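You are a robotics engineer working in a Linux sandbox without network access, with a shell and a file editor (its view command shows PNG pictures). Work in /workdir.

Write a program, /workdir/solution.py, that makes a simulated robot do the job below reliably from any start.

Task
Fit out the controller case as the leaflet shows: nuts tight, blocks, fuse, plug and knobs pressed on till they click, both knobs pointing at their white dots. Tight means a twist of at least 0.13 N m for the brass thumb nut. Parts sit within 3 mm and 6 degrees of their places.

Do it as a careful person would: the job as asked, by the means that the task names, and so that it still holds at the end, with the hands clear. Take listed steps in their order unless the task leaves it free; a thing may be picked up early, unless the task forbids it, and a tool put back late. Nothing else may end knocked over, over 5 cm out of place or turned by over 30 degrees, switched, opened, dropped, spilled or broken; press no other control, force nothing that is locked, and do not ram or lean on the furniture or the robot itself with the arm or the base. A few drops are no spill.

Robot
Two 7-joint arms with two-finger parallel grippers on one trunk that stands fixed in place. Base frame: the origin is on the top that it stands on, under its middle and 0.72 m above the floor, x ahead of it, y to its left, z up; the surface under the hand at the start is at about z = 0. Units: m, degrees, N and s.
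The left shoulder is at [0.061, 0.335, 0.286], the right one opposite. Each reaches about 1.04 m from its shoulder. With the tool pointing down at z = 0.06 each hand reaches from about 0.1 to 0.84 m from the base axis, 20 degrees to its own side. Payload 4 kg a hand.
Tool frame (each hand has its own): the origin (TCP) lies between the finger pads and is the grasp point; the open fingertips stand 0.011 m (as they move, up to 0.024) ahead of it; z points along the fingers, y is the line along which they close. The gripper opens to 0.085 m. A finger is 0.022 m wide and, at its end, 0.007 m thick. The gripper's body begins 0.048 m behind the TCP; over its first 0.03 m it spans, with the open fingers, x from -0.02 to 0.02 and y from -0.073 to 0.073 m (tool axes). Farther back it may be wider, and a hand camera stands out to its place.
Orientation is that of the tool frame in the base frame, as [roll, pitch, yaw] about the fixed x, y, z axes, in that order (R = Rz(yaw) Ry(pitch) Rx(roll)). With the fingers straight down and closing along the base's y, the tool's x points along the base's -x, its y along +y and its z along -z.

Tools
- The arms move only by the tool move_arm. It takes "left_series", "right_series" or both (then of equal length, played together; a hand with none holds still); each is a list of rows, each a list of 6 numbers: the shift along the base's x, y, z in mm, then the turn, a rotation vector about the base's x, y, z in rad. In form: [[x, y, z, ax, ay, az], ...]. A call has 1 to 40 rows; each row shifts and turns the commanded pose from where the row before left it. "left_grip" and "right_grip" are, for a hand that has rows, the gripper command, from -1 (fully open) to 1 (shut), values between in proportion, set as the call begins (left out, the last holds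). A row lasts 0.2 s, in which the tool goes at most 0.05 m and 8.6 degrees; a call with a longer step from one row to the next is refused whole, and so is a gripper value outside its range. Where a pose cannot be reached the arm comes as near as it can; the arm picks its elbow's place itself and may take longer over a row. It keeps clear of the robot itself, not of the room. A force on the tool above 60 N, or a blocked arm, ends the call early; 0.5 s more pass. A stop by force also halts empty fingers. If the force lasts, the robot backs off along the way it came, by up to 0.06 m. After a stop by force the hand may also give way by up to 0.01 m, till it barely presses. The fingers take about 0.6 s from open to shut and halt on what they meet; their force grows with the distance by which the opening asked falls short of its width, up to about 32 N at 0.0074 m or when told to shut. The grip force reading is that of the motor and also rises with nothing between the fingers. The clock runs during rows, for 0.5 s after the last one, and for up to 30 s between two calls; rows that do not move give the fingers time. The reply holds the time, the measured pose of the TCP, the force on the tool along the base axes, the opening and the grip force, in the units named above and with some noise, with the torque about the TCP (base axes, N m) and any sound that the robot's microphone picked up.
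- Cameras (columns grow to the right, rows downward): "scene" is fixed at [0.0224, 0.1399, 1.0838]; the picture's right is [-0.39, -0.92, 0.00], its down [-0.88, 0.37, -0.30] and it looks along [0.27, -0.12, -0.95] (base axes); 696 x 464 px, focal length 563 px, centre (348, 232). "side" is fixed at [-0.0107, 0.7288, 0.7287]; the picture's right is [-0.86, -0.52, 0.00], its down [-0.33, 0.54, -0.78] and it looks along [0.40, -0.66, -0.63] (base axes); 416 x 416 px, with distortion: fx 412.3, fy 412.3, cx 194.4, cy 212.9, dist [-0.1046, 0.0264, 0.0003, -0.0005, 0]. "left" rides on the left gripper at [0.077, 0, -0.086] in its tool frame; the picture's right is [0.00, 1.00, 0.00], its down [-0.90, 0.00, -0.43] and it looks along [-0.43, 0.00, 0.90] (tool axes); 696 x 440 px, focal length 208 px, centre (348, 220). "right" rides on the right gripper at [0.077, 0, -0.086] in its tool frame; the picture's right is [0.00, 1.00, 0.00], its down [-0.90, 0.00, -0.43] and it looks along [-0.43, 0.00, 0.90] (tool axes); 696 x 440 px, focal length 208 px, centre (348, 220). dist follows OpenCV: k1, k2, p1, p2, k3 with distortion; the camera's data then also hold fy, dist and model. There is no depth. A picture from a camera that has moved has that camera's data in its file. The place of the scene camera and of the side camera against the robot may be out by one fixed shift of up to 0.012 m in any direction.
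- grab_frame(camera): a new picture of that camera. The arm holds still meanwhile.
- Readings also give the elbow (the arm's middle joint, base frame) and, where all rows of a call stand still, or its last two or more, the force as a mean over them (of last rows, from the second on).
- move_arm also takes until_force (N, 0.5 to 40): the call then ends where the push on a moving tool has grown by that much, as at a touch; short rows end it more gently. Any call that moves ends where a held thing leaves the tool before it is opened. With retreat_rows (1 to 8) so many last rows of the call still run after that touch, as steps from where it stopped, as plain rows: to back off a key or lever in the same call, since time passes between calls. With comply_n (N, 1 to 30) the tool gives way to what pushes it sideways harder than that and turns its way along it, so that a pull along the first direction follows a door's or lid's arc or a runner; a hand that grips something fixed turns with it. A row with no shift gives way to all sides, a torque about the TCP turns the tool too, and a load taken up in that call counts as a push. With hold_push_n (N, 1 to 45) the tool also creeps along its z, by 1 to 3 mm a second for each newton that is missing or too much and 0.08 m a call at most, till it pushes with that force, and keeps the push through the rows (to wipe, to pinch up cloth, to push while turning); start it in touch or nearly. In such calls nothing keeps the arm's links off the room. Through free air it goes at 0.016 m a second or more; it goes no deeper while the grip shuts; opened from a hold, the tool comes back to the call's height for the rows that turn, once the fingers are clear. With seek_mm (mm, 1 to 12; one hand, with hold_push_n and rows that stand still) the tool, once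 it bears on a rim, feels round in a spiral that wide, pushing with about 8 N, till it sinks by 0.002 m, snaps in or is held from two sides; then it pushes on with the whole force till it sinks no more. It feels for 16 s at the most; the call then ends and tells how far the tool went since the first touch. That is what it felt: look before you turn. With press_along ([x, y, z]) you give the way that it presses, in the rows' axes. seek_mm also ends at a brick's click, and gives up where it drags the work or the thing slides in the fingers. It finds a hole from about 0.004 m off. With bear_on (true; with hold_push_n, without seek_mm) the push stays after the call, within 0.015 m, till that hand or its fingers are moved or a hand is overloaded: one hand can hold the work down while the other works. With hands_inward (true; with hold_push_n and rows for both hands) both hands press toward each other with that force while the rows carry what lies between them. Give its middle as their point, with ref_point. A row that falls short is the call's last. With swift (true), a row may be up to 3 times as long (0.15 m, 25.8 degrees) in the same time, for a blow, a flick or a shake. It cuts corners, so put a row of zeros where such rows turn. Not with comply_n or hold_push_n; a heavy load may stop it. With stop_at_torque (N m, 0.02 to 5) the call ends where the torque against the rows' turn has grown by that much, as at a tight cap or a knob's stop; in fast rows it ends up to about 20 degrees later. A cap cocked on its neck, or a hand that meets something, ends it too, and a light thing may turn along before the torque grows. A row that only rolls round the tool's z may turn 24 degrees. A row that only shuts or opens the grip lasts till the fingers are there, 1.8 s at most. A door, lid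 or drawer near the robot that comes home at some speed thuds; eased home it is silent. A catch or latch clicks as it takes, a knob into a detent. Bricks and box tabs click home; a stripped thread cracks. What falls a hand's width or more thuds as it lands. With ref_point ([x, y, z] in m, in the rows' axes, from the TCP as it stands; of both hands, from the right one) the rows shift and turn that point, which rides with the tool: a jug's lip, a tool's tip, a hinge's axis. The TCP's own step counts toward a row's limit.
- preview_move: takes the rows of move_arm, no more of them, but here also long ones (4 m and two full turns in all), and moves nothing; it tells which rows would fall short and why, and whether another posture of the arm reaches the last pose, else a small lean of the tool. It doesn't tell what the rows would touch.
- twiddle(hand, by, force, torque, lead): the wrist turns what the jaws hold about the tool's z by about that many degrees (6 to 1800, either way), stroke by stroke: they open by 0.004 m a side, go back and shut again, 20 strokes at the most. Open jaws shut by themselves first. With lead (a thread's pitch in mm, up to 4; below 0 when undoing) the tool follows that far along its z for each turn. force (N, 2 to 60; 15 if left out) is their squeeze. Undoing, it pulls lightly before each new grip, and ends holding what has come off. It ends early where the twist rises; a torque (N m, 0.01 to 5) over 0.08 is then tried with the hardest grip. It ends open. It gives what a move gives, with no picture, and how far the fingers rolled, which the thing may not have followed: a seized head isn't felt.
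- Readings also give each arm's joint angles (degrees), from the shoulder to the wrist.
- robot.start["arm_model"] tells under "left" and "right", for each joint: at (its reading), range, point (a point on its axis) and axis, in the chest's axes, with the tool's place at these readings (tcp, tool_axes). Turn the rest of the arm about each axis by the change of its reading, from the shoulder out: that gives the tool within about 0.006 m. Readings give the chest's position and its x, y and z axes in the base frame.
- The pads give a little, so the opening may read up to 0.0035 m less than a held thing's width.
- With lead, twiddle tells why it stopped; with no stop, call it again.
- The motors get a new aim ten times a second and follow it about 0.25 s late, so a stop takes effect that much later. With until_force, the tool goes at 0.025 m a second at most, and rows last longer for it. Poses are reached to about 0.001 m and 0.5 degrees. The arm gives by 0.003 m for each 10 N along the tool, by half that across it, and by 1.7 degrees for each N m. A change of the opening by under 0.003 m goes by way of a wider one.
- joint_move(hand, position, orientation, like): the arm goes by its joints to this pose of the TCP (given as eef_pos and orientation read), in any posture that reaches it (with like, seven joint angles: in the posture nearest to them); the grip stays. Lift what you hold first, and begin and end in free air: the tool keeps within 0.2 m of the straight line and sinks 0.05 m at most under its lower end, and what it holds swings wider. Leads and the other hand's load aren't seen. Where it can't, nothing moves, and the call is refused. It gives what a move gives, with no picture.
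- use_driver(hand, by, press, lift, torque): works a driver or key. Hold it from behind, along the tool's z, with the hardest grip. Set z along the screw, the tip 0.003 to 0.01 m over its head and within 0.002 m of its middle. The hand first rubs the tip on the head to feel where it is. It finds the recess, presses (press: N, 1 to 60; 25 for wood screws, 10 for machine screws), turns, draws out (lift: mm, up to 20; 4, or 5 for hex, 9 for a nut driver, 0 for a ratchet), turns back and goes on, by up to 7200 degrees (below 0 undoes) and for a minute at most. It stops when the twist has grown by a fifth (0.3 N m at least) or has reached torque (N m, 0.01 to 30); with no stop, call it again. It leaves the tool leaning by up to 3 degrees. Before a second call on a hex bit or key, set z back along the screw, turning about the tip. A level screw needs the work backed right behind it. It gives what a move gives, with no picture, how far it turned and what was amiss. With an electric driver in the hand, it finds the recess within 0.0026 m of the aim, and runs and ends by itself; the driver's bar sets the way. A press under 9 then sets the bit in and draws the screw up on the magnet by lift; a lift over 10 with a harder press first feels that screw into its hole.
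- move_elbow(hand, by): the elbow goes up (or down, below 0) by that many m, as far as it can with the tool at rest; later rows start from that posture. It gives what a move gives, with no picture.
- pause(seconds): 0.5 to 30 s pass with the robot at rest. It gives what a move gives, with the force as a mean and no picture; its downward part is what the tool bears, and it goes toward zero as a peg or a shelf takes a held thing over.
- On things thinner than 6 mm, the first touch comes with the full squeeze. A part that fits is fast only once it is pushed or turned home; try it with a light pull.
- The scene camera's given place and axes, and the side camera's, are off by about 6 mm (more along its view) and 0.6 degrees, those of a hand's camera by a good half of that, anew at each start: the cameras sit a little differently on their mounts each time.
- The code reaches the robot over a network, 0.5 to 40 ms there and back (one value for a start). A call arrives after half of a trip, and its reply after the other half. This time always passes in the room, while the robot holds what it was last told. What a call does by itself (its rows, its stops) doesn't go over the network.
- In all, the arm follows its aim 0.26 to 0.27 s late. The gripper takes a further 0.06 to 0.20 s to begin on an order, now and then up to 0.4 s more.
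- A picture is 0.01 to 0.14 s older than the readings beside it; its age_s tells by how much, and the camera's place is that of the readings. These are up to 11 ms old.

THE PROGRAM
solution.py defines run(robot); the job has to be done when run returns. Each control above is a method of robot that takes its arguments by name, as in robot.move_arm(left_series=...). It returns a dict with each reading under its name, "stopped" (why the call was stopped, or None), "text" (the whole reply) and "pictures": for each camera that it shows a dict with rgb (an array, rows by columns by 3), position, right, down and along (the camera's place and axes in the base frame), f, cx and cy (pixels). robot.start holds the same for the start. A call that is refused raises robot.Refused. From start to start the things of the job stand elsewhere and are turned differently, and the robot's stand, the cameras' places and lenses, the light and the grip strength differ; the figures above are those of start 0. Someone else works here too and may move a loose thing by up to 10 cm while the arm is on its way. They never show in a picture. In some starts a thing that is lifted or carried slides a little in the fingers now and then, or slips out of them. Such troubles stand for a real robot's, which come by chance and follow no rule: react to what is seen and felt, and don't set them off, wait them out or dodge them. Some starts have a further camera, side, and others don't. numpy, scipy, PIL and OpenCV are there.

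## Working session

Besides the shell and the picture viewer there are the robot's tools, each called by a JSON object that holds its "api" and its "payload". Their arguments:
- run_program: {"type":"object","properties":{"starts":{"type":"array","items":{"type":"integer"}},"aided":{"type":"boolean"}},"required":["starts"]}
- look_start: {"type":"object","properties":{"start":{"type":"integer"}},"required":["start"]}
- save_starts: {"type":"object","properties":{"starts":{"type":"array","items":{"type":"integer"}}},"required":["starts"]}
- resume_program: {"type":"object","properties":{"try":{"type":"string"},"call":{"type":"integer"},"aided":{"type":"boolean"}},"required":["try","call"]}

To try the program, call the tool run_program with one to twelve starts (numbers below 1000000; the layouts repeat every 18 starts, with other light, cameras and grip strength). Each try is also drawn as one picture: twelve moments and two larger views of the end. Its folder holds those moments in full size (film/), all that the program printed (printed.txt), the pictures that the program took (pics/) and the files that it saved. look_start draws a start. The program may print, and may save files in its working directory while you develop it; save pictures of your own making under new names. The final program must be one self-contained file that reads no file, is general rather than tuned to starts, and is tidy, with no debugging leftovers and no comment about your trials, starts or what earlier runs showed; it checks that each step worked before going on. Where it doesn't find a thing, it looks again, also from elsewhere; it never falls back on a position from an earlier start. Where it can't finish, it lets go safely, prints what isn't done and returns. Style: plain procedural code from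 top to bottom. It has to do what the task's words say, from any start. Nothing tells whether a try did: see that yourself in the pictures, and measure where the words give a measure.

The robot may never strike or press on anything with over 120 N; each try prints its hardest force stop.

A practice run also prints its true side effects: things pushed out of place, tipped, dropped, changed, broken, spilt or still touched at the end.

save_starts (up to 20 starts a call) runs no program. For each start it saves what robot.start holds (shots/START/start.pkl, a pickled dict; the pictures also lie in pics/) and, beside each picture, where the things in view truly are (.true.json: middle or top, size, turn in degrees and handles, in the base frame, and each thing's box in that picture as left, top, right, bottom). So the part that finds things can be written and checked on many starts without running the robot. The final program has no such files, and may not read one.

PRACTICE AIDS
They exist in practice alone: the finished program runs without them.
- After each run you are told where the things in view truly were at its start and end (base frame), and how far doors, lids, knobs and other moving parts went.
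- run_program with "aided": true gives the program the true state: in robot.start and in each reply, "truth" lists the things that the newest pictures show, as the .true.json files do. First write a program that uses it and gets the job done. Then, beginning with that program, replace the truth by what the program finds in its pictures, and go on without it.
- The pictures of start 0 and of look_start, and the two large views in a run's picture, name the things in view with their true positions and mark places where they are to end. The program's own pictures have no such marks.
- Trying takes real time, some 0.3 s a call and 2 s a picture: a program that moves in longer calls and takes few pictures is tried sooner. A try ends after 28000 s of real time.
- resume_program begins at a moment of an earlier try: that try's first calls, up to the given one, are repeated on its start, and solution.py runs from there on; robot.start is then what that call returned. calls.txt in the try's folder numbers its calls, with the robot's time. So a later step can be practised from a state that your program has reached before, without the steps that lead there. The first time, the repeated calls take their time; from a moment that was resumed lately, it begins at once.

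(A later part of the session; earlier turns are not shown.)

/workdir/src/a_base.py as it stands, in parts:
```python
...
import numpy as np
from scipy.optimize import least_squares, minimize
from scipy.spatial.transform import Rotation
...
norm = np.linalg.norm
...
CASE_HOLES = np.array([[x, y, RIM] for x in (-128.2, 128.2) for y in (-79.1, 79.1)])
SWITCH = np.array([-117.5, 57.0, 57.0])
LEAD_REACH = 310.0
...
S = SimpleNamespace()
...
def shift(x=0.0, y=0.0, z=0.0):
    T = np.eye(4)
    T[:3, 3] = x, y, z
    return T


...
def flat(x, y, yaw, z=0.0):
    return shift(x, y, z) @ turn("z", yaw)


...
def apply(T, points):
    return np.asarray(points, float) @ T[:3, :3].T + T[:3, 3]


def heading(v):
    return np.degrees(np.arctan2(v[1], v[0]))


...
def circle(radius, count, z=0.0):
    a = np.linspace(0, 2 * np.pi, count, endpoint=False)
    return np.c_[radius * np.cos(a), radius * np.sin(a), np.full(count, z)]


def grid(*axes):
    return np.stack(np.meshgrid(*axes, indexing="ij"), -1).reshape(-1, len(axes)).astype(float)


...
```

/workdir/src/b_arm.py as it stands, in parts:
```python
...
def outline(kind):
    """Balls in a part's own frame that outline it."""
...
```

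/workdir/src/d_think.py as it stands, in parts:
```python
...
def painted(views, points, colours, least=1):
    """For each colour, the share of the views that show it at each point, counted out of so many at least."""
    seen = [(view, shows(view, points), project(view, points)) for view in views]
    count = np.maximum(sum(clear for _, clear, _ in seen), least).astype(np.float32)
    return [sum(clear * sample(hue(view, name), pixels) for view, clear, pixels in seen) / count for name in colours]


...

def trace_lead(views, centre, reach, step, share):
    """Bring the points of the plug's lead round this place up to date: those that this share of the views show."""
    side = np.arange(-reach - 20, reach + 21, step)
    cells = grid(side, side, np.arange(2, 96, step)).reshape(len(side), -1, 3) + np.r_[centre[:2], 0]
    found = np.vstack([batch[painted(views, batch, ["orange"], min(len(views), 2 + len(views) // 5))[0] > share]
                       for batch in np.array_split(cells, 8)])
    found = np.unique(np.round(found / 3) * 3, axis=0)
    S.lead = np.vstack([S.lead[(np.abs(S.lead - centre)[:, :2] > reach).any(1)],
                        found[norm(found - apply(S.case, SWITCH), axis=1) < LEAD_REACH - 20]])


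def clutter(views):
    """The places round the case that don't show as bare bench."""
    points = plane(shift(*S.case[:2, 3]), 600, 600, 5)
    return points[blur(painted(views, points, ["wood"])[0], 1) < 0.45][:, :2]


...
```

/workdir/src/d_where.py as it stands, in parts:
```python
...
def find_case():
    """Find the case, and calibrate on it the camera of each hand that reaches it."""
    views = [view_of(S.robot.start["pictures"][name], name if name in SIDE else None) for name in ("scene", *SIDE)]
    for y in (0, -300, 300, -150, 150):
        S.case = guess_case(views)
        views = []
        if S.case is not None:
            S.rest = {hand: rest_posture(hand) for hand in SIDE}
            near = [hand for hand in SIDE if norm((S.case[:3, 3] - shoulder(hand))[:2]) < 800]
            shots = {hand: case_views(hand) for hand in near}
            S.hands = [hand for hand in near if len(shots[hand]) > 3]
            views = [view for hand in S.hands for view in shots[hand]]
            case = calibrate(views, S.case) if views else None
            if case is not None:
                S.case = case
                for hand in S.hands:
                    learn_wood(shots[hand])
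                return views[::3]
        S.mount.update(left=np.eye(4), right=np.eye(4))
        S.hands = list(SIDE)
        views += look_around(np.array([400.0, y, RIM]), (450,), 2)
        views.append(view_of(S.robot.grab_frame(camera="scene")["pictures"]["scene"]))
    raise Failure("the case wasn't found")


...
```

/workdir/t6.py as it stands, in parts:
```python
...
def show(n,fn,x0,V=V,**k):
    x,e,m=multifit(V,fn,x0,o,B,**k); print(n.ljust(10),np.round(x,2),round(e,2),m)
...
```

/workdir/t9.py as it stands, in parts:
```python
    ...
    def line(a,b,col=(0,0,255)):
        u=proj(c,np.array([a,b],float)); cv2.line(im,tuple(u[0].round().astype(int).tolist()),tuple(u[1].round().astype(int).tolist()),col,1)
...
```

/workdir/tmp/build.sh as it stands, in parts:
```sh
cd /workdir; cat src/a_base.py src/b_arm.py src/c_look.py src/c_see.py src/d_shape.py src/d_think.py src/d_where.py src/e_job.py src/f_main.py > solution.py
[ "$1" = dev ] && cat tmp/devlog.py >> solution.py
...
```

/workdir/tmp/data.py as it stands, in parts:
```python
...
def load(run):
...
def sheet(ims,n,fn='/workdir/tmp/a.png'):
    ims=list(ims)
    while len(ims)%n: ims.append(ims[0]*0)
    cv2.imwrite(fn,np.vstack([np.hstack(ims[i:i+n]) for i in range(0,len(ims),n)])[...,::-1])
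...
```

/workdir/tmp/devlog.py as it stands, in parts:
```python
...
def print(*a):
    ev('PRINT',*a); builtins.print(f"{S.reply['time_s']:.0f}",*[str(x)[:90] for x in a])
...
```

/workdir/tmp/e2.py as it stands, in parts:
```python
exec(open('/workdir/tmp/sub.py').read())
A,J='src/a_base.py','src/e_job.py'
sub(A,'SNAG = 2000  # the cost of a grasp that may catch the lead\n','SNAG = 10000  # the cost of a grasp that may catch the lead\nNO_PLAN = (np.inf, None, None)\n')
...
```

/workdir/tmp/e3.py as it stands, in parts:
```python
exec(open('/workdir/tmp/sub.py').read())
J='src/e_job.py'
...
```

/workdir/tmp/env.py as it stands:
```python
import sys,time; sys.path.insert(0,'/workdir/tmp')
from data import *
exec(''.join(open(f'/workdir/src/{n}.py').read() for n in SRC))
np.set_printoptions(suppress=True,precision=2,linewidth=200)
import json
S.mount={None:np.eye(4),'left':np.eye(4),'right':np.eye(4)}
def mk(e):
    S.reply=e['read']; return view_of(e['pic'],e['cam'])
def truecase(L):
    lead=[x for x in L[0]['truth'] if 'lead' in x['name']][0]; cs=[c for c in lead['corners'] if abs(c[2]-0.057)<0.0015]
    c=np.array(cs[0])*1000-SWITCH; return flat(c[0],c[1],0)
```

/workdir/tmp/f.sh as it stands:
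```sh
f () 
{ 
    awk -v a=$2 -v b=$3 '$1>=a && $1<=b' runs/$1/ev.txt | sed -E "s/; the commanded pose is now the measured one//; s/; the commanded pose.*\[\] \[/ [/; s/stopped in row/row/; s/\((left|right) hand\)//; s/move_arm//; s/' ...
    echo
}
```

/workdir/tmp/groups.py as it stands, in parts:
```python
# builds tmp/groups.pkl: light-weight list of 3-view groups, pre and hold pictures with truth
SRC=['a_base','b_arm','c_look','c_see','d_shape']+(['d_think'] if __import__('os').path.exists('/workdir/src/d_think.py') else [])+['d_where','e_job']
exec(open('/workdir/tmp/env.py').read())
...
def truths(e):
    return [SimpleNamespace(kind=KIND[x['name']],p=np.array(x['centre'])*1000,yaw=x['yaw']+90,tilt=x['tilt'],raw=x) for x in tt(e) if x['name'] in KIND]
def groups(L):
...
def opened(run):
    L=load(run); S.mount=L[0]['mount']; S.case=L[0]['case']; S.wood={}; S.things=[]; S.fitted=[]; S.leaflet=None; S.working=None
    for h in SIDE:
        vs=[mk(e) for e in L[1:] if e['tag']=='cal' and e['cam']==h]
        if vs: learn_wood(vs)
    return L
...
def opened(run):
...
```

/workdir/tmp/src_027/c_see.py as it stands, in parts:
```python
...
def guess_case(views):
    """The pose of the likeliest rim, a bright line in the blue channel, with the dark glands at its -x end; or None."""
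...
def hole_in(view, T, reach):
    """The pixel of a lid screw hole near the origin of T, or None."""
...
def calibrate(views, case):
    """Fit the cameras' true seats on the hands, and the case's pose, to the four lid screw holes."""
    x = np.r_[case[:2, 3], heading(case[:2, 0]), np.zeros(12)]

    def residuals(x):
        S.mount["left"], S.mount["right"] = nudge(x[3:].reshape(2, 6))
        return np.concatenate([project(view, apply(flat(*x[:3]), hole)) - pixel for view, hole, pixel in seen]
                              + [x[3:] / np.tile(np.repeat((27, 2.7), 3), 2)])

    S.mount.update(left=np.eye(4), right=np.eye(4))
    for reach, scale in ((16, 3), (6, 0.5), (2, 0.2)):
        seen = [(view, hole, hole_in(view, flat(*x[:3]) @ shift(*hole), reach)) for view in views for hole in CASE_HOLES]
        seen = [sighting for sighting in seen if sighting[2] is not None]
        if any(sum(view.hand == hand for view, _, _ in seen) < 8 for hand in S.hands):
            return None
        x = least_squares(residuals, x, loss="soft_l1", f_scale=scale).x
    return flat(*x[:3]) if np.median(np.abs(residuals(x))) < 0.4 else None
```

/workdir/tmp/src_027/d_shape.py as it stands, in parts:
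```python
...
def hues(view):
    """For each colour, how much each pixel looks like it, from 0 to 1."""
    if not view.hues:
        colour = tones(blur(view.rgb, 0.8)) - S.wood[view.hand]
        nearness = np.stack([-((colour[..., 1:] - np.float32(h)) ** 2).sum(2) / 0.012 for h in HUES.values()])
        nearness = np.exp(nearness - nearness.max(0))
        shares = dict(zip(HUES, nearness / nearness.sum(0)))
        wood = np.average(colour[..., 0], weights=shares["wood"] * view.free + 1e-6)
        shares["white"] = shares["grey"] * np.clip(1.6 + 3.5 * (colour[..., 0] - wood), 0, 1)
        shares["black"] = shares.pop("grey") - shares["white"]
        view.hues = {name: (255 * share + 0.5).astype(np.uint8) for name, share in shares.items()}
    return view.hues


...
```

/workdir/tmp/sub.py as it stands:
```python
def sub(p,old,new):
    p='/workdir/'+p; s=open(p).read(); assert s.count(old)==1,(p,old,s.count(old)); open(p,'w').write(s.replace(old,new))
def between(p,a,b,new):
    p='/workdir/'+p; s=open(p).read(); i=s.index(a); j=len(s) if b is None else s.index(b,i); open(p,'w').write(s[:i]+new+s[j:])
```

View /workdir/tmp/a.png

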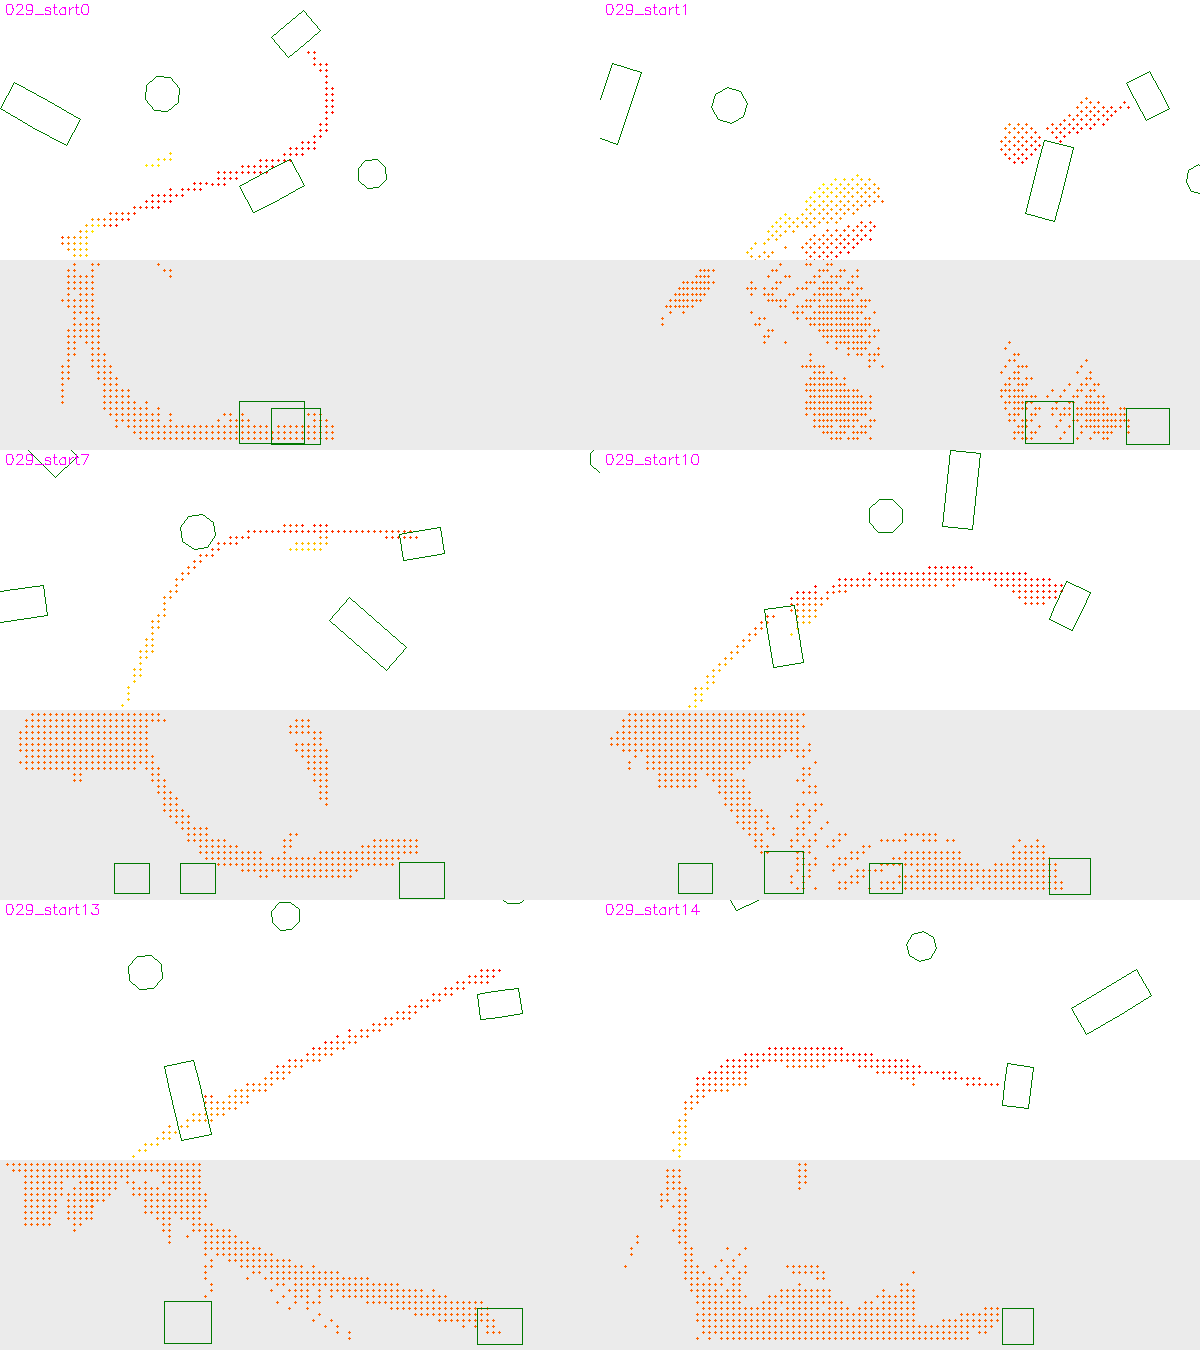

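```bash
cd /workdir; source tmp/f.sh; f 029_start14 400 470 | grep -v "torque"; f 029_start0 640 760| grep -v torque; echo; f 027_start10 720 800; f 027_start7 720 830; grep -h -B3 "heard" runs/02[79]*/ev.txt | grep -E "check_hold|heard" | awk '/check_hold/{split($7,a,"["); k=a[1]} /heard/{print k,$NF}' | sort | awk '{s[$1]=s[$1]" "$2} END{for(k in s) print k,s[k]}'
```

```text
409 check_seat #32 left lean 0 nut[365, 10, 41] y45 t0 q1.28 (err [-0.1, 0.1, 0.3] 0 tilt 0) moved [-0.2, -0.1, -0.2] 
409 == fit nut
420 inspect nut [294.0, 346.0, 8.0] #33+3 -> nut[294, 346, 8] y12 t0 q1.63 (err [0.3, -0.3, -0.5] 0 tilt 0) | others: []
420 plan inf
420 staging nut (10007, left, 15, [275.0, 190.0, 8.0], 1.0, 57)
441 inspect plug [137.0, -269.0, 9.0] #36+3 -> None | others: []
454 inspect plug [374.0, 274.0, 9.0] #39+3 -> None | others: [plug[454, 137, 9] y-6 t0 q0.63 (err [-0.2, 0.3, 0.0] 1 tilt 0)]
466 inspect plug [454.0, 137.0, 9.0] #42+3 -> plug[454, 137, 9] y-7 t0 q1.33 (err [-0.1, 0.5, 0.0] -0 tilt 0) | others: []
466 staging plug (210, right, 15, [43.0, 153.0, 9.0], 1.0, -187)

643 check_seat #49 right lean 0 board[418, 10, 49] y0 t0 q1.39 (err [0.7, -0.2, 0.1] 0 tilt 0) moved [0.7, -0.2, -0.1] 
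643 == fit block4
653 inspect block4 [265.0, 172.0, 10.0] #50+3 -> block4[266, 173, 10] y61 t0 q1.45 (err [0.6, -0.4, -0.5] -0 tilt 0) | others: []
662 confirm #53 right lean 0 block4[266, 173, 10] y62 t0 q1.55 (err [0.8, -0.2, -0.5] 1 tilt 0) moved [0.2, 0.2, 0.0] 
675 check_hold #54 right lean 0 block4[324, -43, 70] y0 t1 q1.27 (err [-0.6, -0.6, 0.8] 0 tilt 0) moved [-0.0, -0.0, -0.9] pitch -1.4 believed err [-0.4, -0.4, 0.3] 0 til
679 {until_force: 12} -> row 8 : the force on the tool changed [heard: snap] [324.4, -42.5, 65.8] F [0.0, 0.3, 0.8] gap 15.0
688 check_seat #56 right lean 0 block4[324, -42, 45] y0 t0 q1.46 (err [-0.6, -0.1, 0.6] 0 tilt 0) moved [-0.3, 0.1, 0.2] 
688 == fit block3
698 inspect block3 [381.0, 137.0, 10.0] #57+3 -> block3[381, 137, 10] y118 t0 q1.30 (err [-0.2, 0.1, -0.5] -0 tilt 0) | others: []
698 plan inf
698 staging block3 (10077, right, 30, [475.0, 190.0, 10.0], 1.0, -197)
710 inspect plug [393.0, 213.0, 9.0] #60+3 -> plug[393, 213, 9] y130 t0 q1.24 (err [-0.1, 0.4, 0.0] -0 tilt 0) | others: []
710 staging plug (-23, right, 0, [51.0, 173.0, 9.0], 1.0, -230)
726 confirm #63 right lean 0 plug[392, 214, 9] y133 t0 q1.12 (err [-0.7, 0.5, 0.0] 3 tilt 0) moved [-0.6, 0.1, 0.0] 
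743 {until_force: 3} -> row 8 : the force on the tool changed [] [51.7, 172.3, 30.8] F [0.2, -0.3, 0.6] gap 21.4
756 inspect block3 [381.0, 137.0, 10.0] #64+3 -> block3[381, 137, 10] y117 t0 q1.44 (err [-0.5, -0.3, -0.5] -0 tilt 0) | others: []
756 plan inf
756 staging block3 (82, right, 30, [355.0, 190.0, 10.0], 1.0, -243)


720 check_hold #58 right lean 0 block4[273, -42, 69] y-180 t3 q1.25 (err [-0.7, -0.1, 0.7] 0 tilt 1) moved [0.0, -0.0, 0.6] pitch -3.0 believed err [-0.6, 0.1, 1.5] 0 til
724 {until_force: 12} -> row 8 : the force on the tool changed [heard: snap] [273.6, -41.5, 66.2] F [0.4, 0.3, 1.2] gap 14.8
732 check_seat #60 right lean 0 block4[273, -42, 45] y180 t0 q1.46 (err [-0.5, 0.2, 1.1] -0 tilt 0) moved [-0.1, 0.0, 0.7] 
732 == fit block3
742 inspect block3 [287.0, 136.0, 10.0] #61+3 -> block3[287, 137, 10] y9 t0 q1.14 (err [0.2, -0.4, -0.5] 0 tilt 0) | others: []
752 confirm #64 right lean 30 block3[288, 135, 10] y9 t0 q1.02 (err [0.7, -1.6, -0.5] -0 tilt 0) moved [0.5, -1.2, 0.0] 
773 check_hold #65 right lean 30 block3[273, 8, 72] y0 t12 q0.54 (err [0.2, 16.2, 3.3] 1 tilt 1) moved [-3.1, -0.0, -1.7] pitch 11.7 believed err [0.1, 18.3, 0.5] 1 tilt 
773 PRINT block3: the block3 has shifted in the fingers
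781 {until_force: 3} -> row 8 : the force on the tool changed [] [245.2, 197.2, 34.3] F [0.1, -0.3, -0.2] gap 14.9
795 inspect block3 [245.0, 190.0, 10.0] #66+3 -> block3[245, 172, 10] y-0 t0 q0.98 (err [0.3, -0.1, -0.5] 1 tilt 0) | others: [plug[289, 146, 12] y-64 t91 q0.63 (err [0.6

738 confirm #65 left lean 45 nut[441, 187, 8] y10 t180 q0.83 moved [0.4, -0.2, 0.0] 
749 PRINT nut: the nut slipped out of the fingers
763 inspect nut [441.0, 187.0, 10.0] #66+3 -> nut[451, 177, 8] y4 t180 q0.82 (err [-0.1, -0.3, -0.5] 0 tilt 180) | others: []
763 staging (145, left, 0, [435.0, 250.0, 7.0], np.float64(-1.0))
786 confirm #69 left lean 0 nut[450, 177, 8] y8 t180 q0.64 (err [-0.9, -0.3, -0.5] 0 tilt 180) moved [-0.8, -0.0, 0.0] 
806 {until_force: 3} -> row 8 : the force on the tool changed [] [435.1, 250.0, 26.0] F [0.3, -0.1, 0.3] gap 17.3
818 inspect nut [435.0, 250.0, 7.0] #70+3 -> nut[436, 249, 8] y-177 t180 q1.14 (err [0.1, -0.7, -0.5] 0 tilt 180) | others: []
818 staging (321, left, 45, [355.0, 250.0, 9.0], np.float64(-0.0))

block3  14.6 14.7 14.8 14.8 15.0 15.1 15.2 15.3
knob  14.4 14.6 14.7 14.9 15.0 15.0 15.0 15.0 15.1 15.1 15.2 15.2 15.4 15.4
block4  14.5 14.6 14.6 14.6 14.7 14.7 14.8 14.8 14.8 14.9 14.9 14.9 15.0 15.0 15.0 15.2
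plug  20.9 21.0 21.0 21.3 21.3
fuse  12.7 12.7 12.8 13.0 13.0 16.0 16.1
```

```bash
cd /workdir; export OMP_NUM_THREADS=1 OPENBLAS_NUM_THREADS=1; cp -r src tmp/src_029
python - <<'E'
exec(open('/workdir/tmp/sub.py').read())
# calibration
sub('src/c_see.py','''    for reach, scale in ((16, 3), (6, 0.5), (2, 0.2)):
        seen = [(view, hole, hole_in(view, flat(*x[:3]) @ shift(*hole), reach)) for view in views for hole in CASE_HOLES]
        seen = [sighting for sighting in seen if sighting[2] is not None]
        if any(sum(view.hand == hand for view, _, _ in seen) < 8 for hand in S.hands):
            return None
        x = least_squares(residuals, x, loss="soft_l1", f_scale=scale).x
    return flat(*x[:3]) if np.median(np.abs(residuals(x))) < 0.4 else None
''','''    for reach, scale in ((20, 3), (14, 2), (6, 0.5), (2, 0.2)):
        seen = [(view, hole, hole_in(view, flat(*x[:3]) @ shift(*hole), reach)) for view in views for hole in CASE_HOLES]
        seen = [sighting for sighting in seen if sighting[2] is not None]
        x = least_squares(residuals, x, loss="soft_l1", f_scale=scale).x
    both_ways = all(sum(view.hand == hand and s * view.given[:3, 0] @ case[:3, 0] > 0 for view, _, _ in seen) > 3
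                    for hand in S.hands for s in (-1, 1))
    return flat(*x[:3]) if both_ways and np.median(np.abs(residuals(x))) < 0.4 else None
''')
# lead: thin things only, one point per column
sub('src/d_shape.py','''        view.hues = {name:''','''        broad = cv2.morphologyEx(shares["orange"], cv2.MORPH_OPEN, np.ones((11, 11))) > 0.3
        shares["orange"] *= cv2.dilate(broad.astype(np.uint8), np.ones((9, 9))) == 0
        view.hues = {name:''')
sub('src/d_shape.py','''how much each pixel looks like it, from 0 to 1."""''','''how much each pixel looks like it; only thin things count as orange, the lead's colour."""''')
between('src/d_think.py','def trace_lead','def clutter','''def trace_lead(views, centre, reach, step, share):
    """Bring the points of the plug's lead round this place up to date: those that this share of the views show."""
    side, heights = np.arange(-reach - 20, reach + 21, step), np.arange(-8, 96, step)
    columns = grid(side, side, heights).reshape(-1, len(heights), 3) + np.r_[centre[:2], 0]
    found = []
    for batch in np.array_split(columns, 8):
        orange = painted(views, batch, ["orange"], min(len(views), 2 + len(views) // 5))[0]
        best = np.arange(len(batch)), gaussian_filter1d(orange, 5 / step, mode="constant").argmax(1)
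        found.append(batch[best][orange[best] > share])
    found = np.vstack(found)
    S.lead = np.vstack([S.lead[(np.abs(S.lead - centre)[:, :2] > reach).any(1)],
                        found[norm(found - apply(S.case, SWITCH), axis=1) < LEAD_REACH - 20]])


''')
sub('src/a_base.py','from scipy.optimize','from scipy.ndimage import gaussian_filter1d\nfrom scipy.optimize')
E
cat > tmp/t_cal2.py <<'E'
exec(open('/workdir/tmp/groups.py').read())
for run in sys.argv[1:]:
    L=load(run); S.hands=L[0]['hands']; vs=[mk(e) for e in L[1:] if e['tag']=='cal']; out=[]
    for d in ((0,0,0),(-15,0,0),(12,12,2),(0,-20,-2),(25,0,0)):
        c=calibrate(vs,L[0]['case']@flat(*d)); out.append(None if c is None else np.r_[c[:2,3],heading(c[:2,0])].round(1).tolist())
    print(run,out)
E
python tmp/t_cal2.py 029_start{15,1,0,8,13}
```

```text
029_start15 [[345.0, -239.9, 0.1], [345.0, -239.9, 0.1], [345.0, -239.9, 0.1], [345.0, -239.9, 0.1], None]
029_start1 [[696.4, -420.6, 44.9], None, [696.4, -420.6, 44.9], None, None]
029_start0 [[395.0, 10.0, 0.0], [395.0, 10.0, 0.0], [395.0, 10.0, 0.0], [395.0, 10.0, 0.0], None]
029_start8 [[295.0, 10.1, 0.1], [295.0, 10.1, 0.1], [295.0, 10.1, 0.1], [295.0, 10.1, 0.1], None]
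029_start13 [[394.9, 10.1, -0.1], [394.9, 10.1, -0.1], [394.9, 10.1, -0.1], [394.9, 10.1, -0.1], None]
```

```bash
cd /workdir; export OMP_NUM_THREADS=1 OPENBLAS_NUM_THREADS=1; python - <<'E'
exec(open('/workdir/tmp/sub.py').read())
sub('src/d_where.py','''            case = calibrate(views, S.case) if views else None
''','''            case = guess_case(views[1::3]) if views else None
            case = None if case is None else calibrate(views, case)
''')
E
cat > tmp/t_cal2.py <<'E'
exec(open('/workdir/tmp/groups.py').read())
for run in sys.argv[1:]:
    L=load(run); S.hands=L[0]['hands']; S.mount={None:np.eye(4),'left':np.eye(4),'right':np.eye(4)}; vs=[mk(e) for e in L[1:] if e['tag']=='cal']; t0=time.time()
    g=guess_case(vs[1::3]); c=calibrate(vs,g)
    print(run,np.r_[g[:2,3],heading(g[:2,0])],None if c is None else np.r_[c[:2,3],heading(c[:2,0])].round(1).tolist(),round(time.time()-t0))
E
python tmp/t_cal2.py 029_start{15,1,0,8,13,7,10,14} 027_start{1,5}; cat > tmp/t_leads3.py <<'E'
exec(open('/workdir/tmp/groups.py').read())
ims=[]
for run in sys.argv[1:]:
    L=opened(run); C=inv(S.case); S.lead=np.zeros((0,3))
    cal=[mk(e) for e in L[1:] if e['tag']=='cal'][::3]; sv=[mk(e) for e in L[1:22] if e['tag']=='survey']
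    t0=time.time(); trace_lead(cal+sv, apply(S.case, (-90, 150, 0)), 200, 3, 0.5); dt=time.time()-t0
    plug0=[t for t in truths(L[0]) if t.kind=='plug'][0]
    for g,kind,t,es in groups(L):
        if kind!='board' and all(norm(t.p-plug0.p)<4 for e in es for t in truths(e) if t.kind=='plug') and es[0]['t']<710: trace_lead([mk(e) for e in es],es[0]['target'],50,2,0.75)
    lead=apply(C,S.lead); print(run,len(lead),round(dt,1),(lead[:,1]>230).sum())
    k=2.0; W,H=300,130
    top=np.full((int(H*k),int(W*k),3),255,np.uint8); side=np.full((int(95*k),int(W*k),3),235,np.uint8)
    P=lambda p:(int((p[0]+150)*k),int((220-p[1])*k)); Q=lambda p:(int((p[0]+150)*k),int((92-p[2])*k))
    for p in lead: cv2.circle(top,P(p),1,(255,int(p[2]*2.5),0) if p[2]>13 else (0,0,255),-1); cv2.circle(side,Q(p),1,(255,100,0),-1)
    cv2.line(top,P((-140,90)),P((140,90)),(0,0,0))
    for t in truths(L[0]):
        if t.kind=='board': continue
        o=apply(C@flat(*t.p[:2],t.yaw,t.p[2]),outline(t.kind)[:,:3])
        cv2.polylines(top,[cv2.convexHull(np.array([P(p) for p in o]))],True,(0,120,0))
        if norm((lead-o.mean(0))[:,:2],axis=1).min()<30: cv2.polylines(side,[cv2.convexHull(np.array([Q(p) for p in o]))],True,(0,120,0))
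    cv2.putText(top,run,(4,14),0,.5,(255,0,255)); ims.append(np.vstack([top,side]))
sheet(ims,2)
E
python tmp/t_leads3.py 029_start{0,15,7,10,13,14}
```

```text
029_start15 [ 339. -237.    0.] [345.0, -239.9, 0.1] 2
029_start1 [ 696. -420.   46.] [696.4, -420.6, 44.9] 1
029_start0 [393.   9.   0.] [395.0, 10.0, 0.0] 2
029_start8 [297.  12.   0.] [295.0, 10.1, 0.1] 4
029_start13 [396.  15.   0.] [394.9, 10.2, -0.1] 2
029_start7 [396.   6.   0.] [395.0, 10.0, 0.0] 2
029_start10 [345.  15.   0.] [345.0, 10.0, -0.0] 2
029_start14 [396.  12.   0.] [395.0, 10.2, -0.0] 2
027_start1 [ 696. -420.   46.] [696.5, -420.8, 45.1] 1
027_start5 [402.  12.   0.] [395.0, 10.2, 0.0] 2
cal 029_start0 [394.99  10.02] 0.03
029_start0 292 2.8 0
cal 029_start15 [ 344.97 -239.9 ] 0.13
029_start15 755 2.6 0
029_start7 181 2.5 0
cal 029_start10 [344.98   9.98] -0.04
029_start10 272 2.5 0
cal 029_start13 [394.9   10.15] -0.08
029_start13 199 2.6 0
cal 029_start14 [395.01  10.19] -0.05
029_start14 244 2.6 0
```

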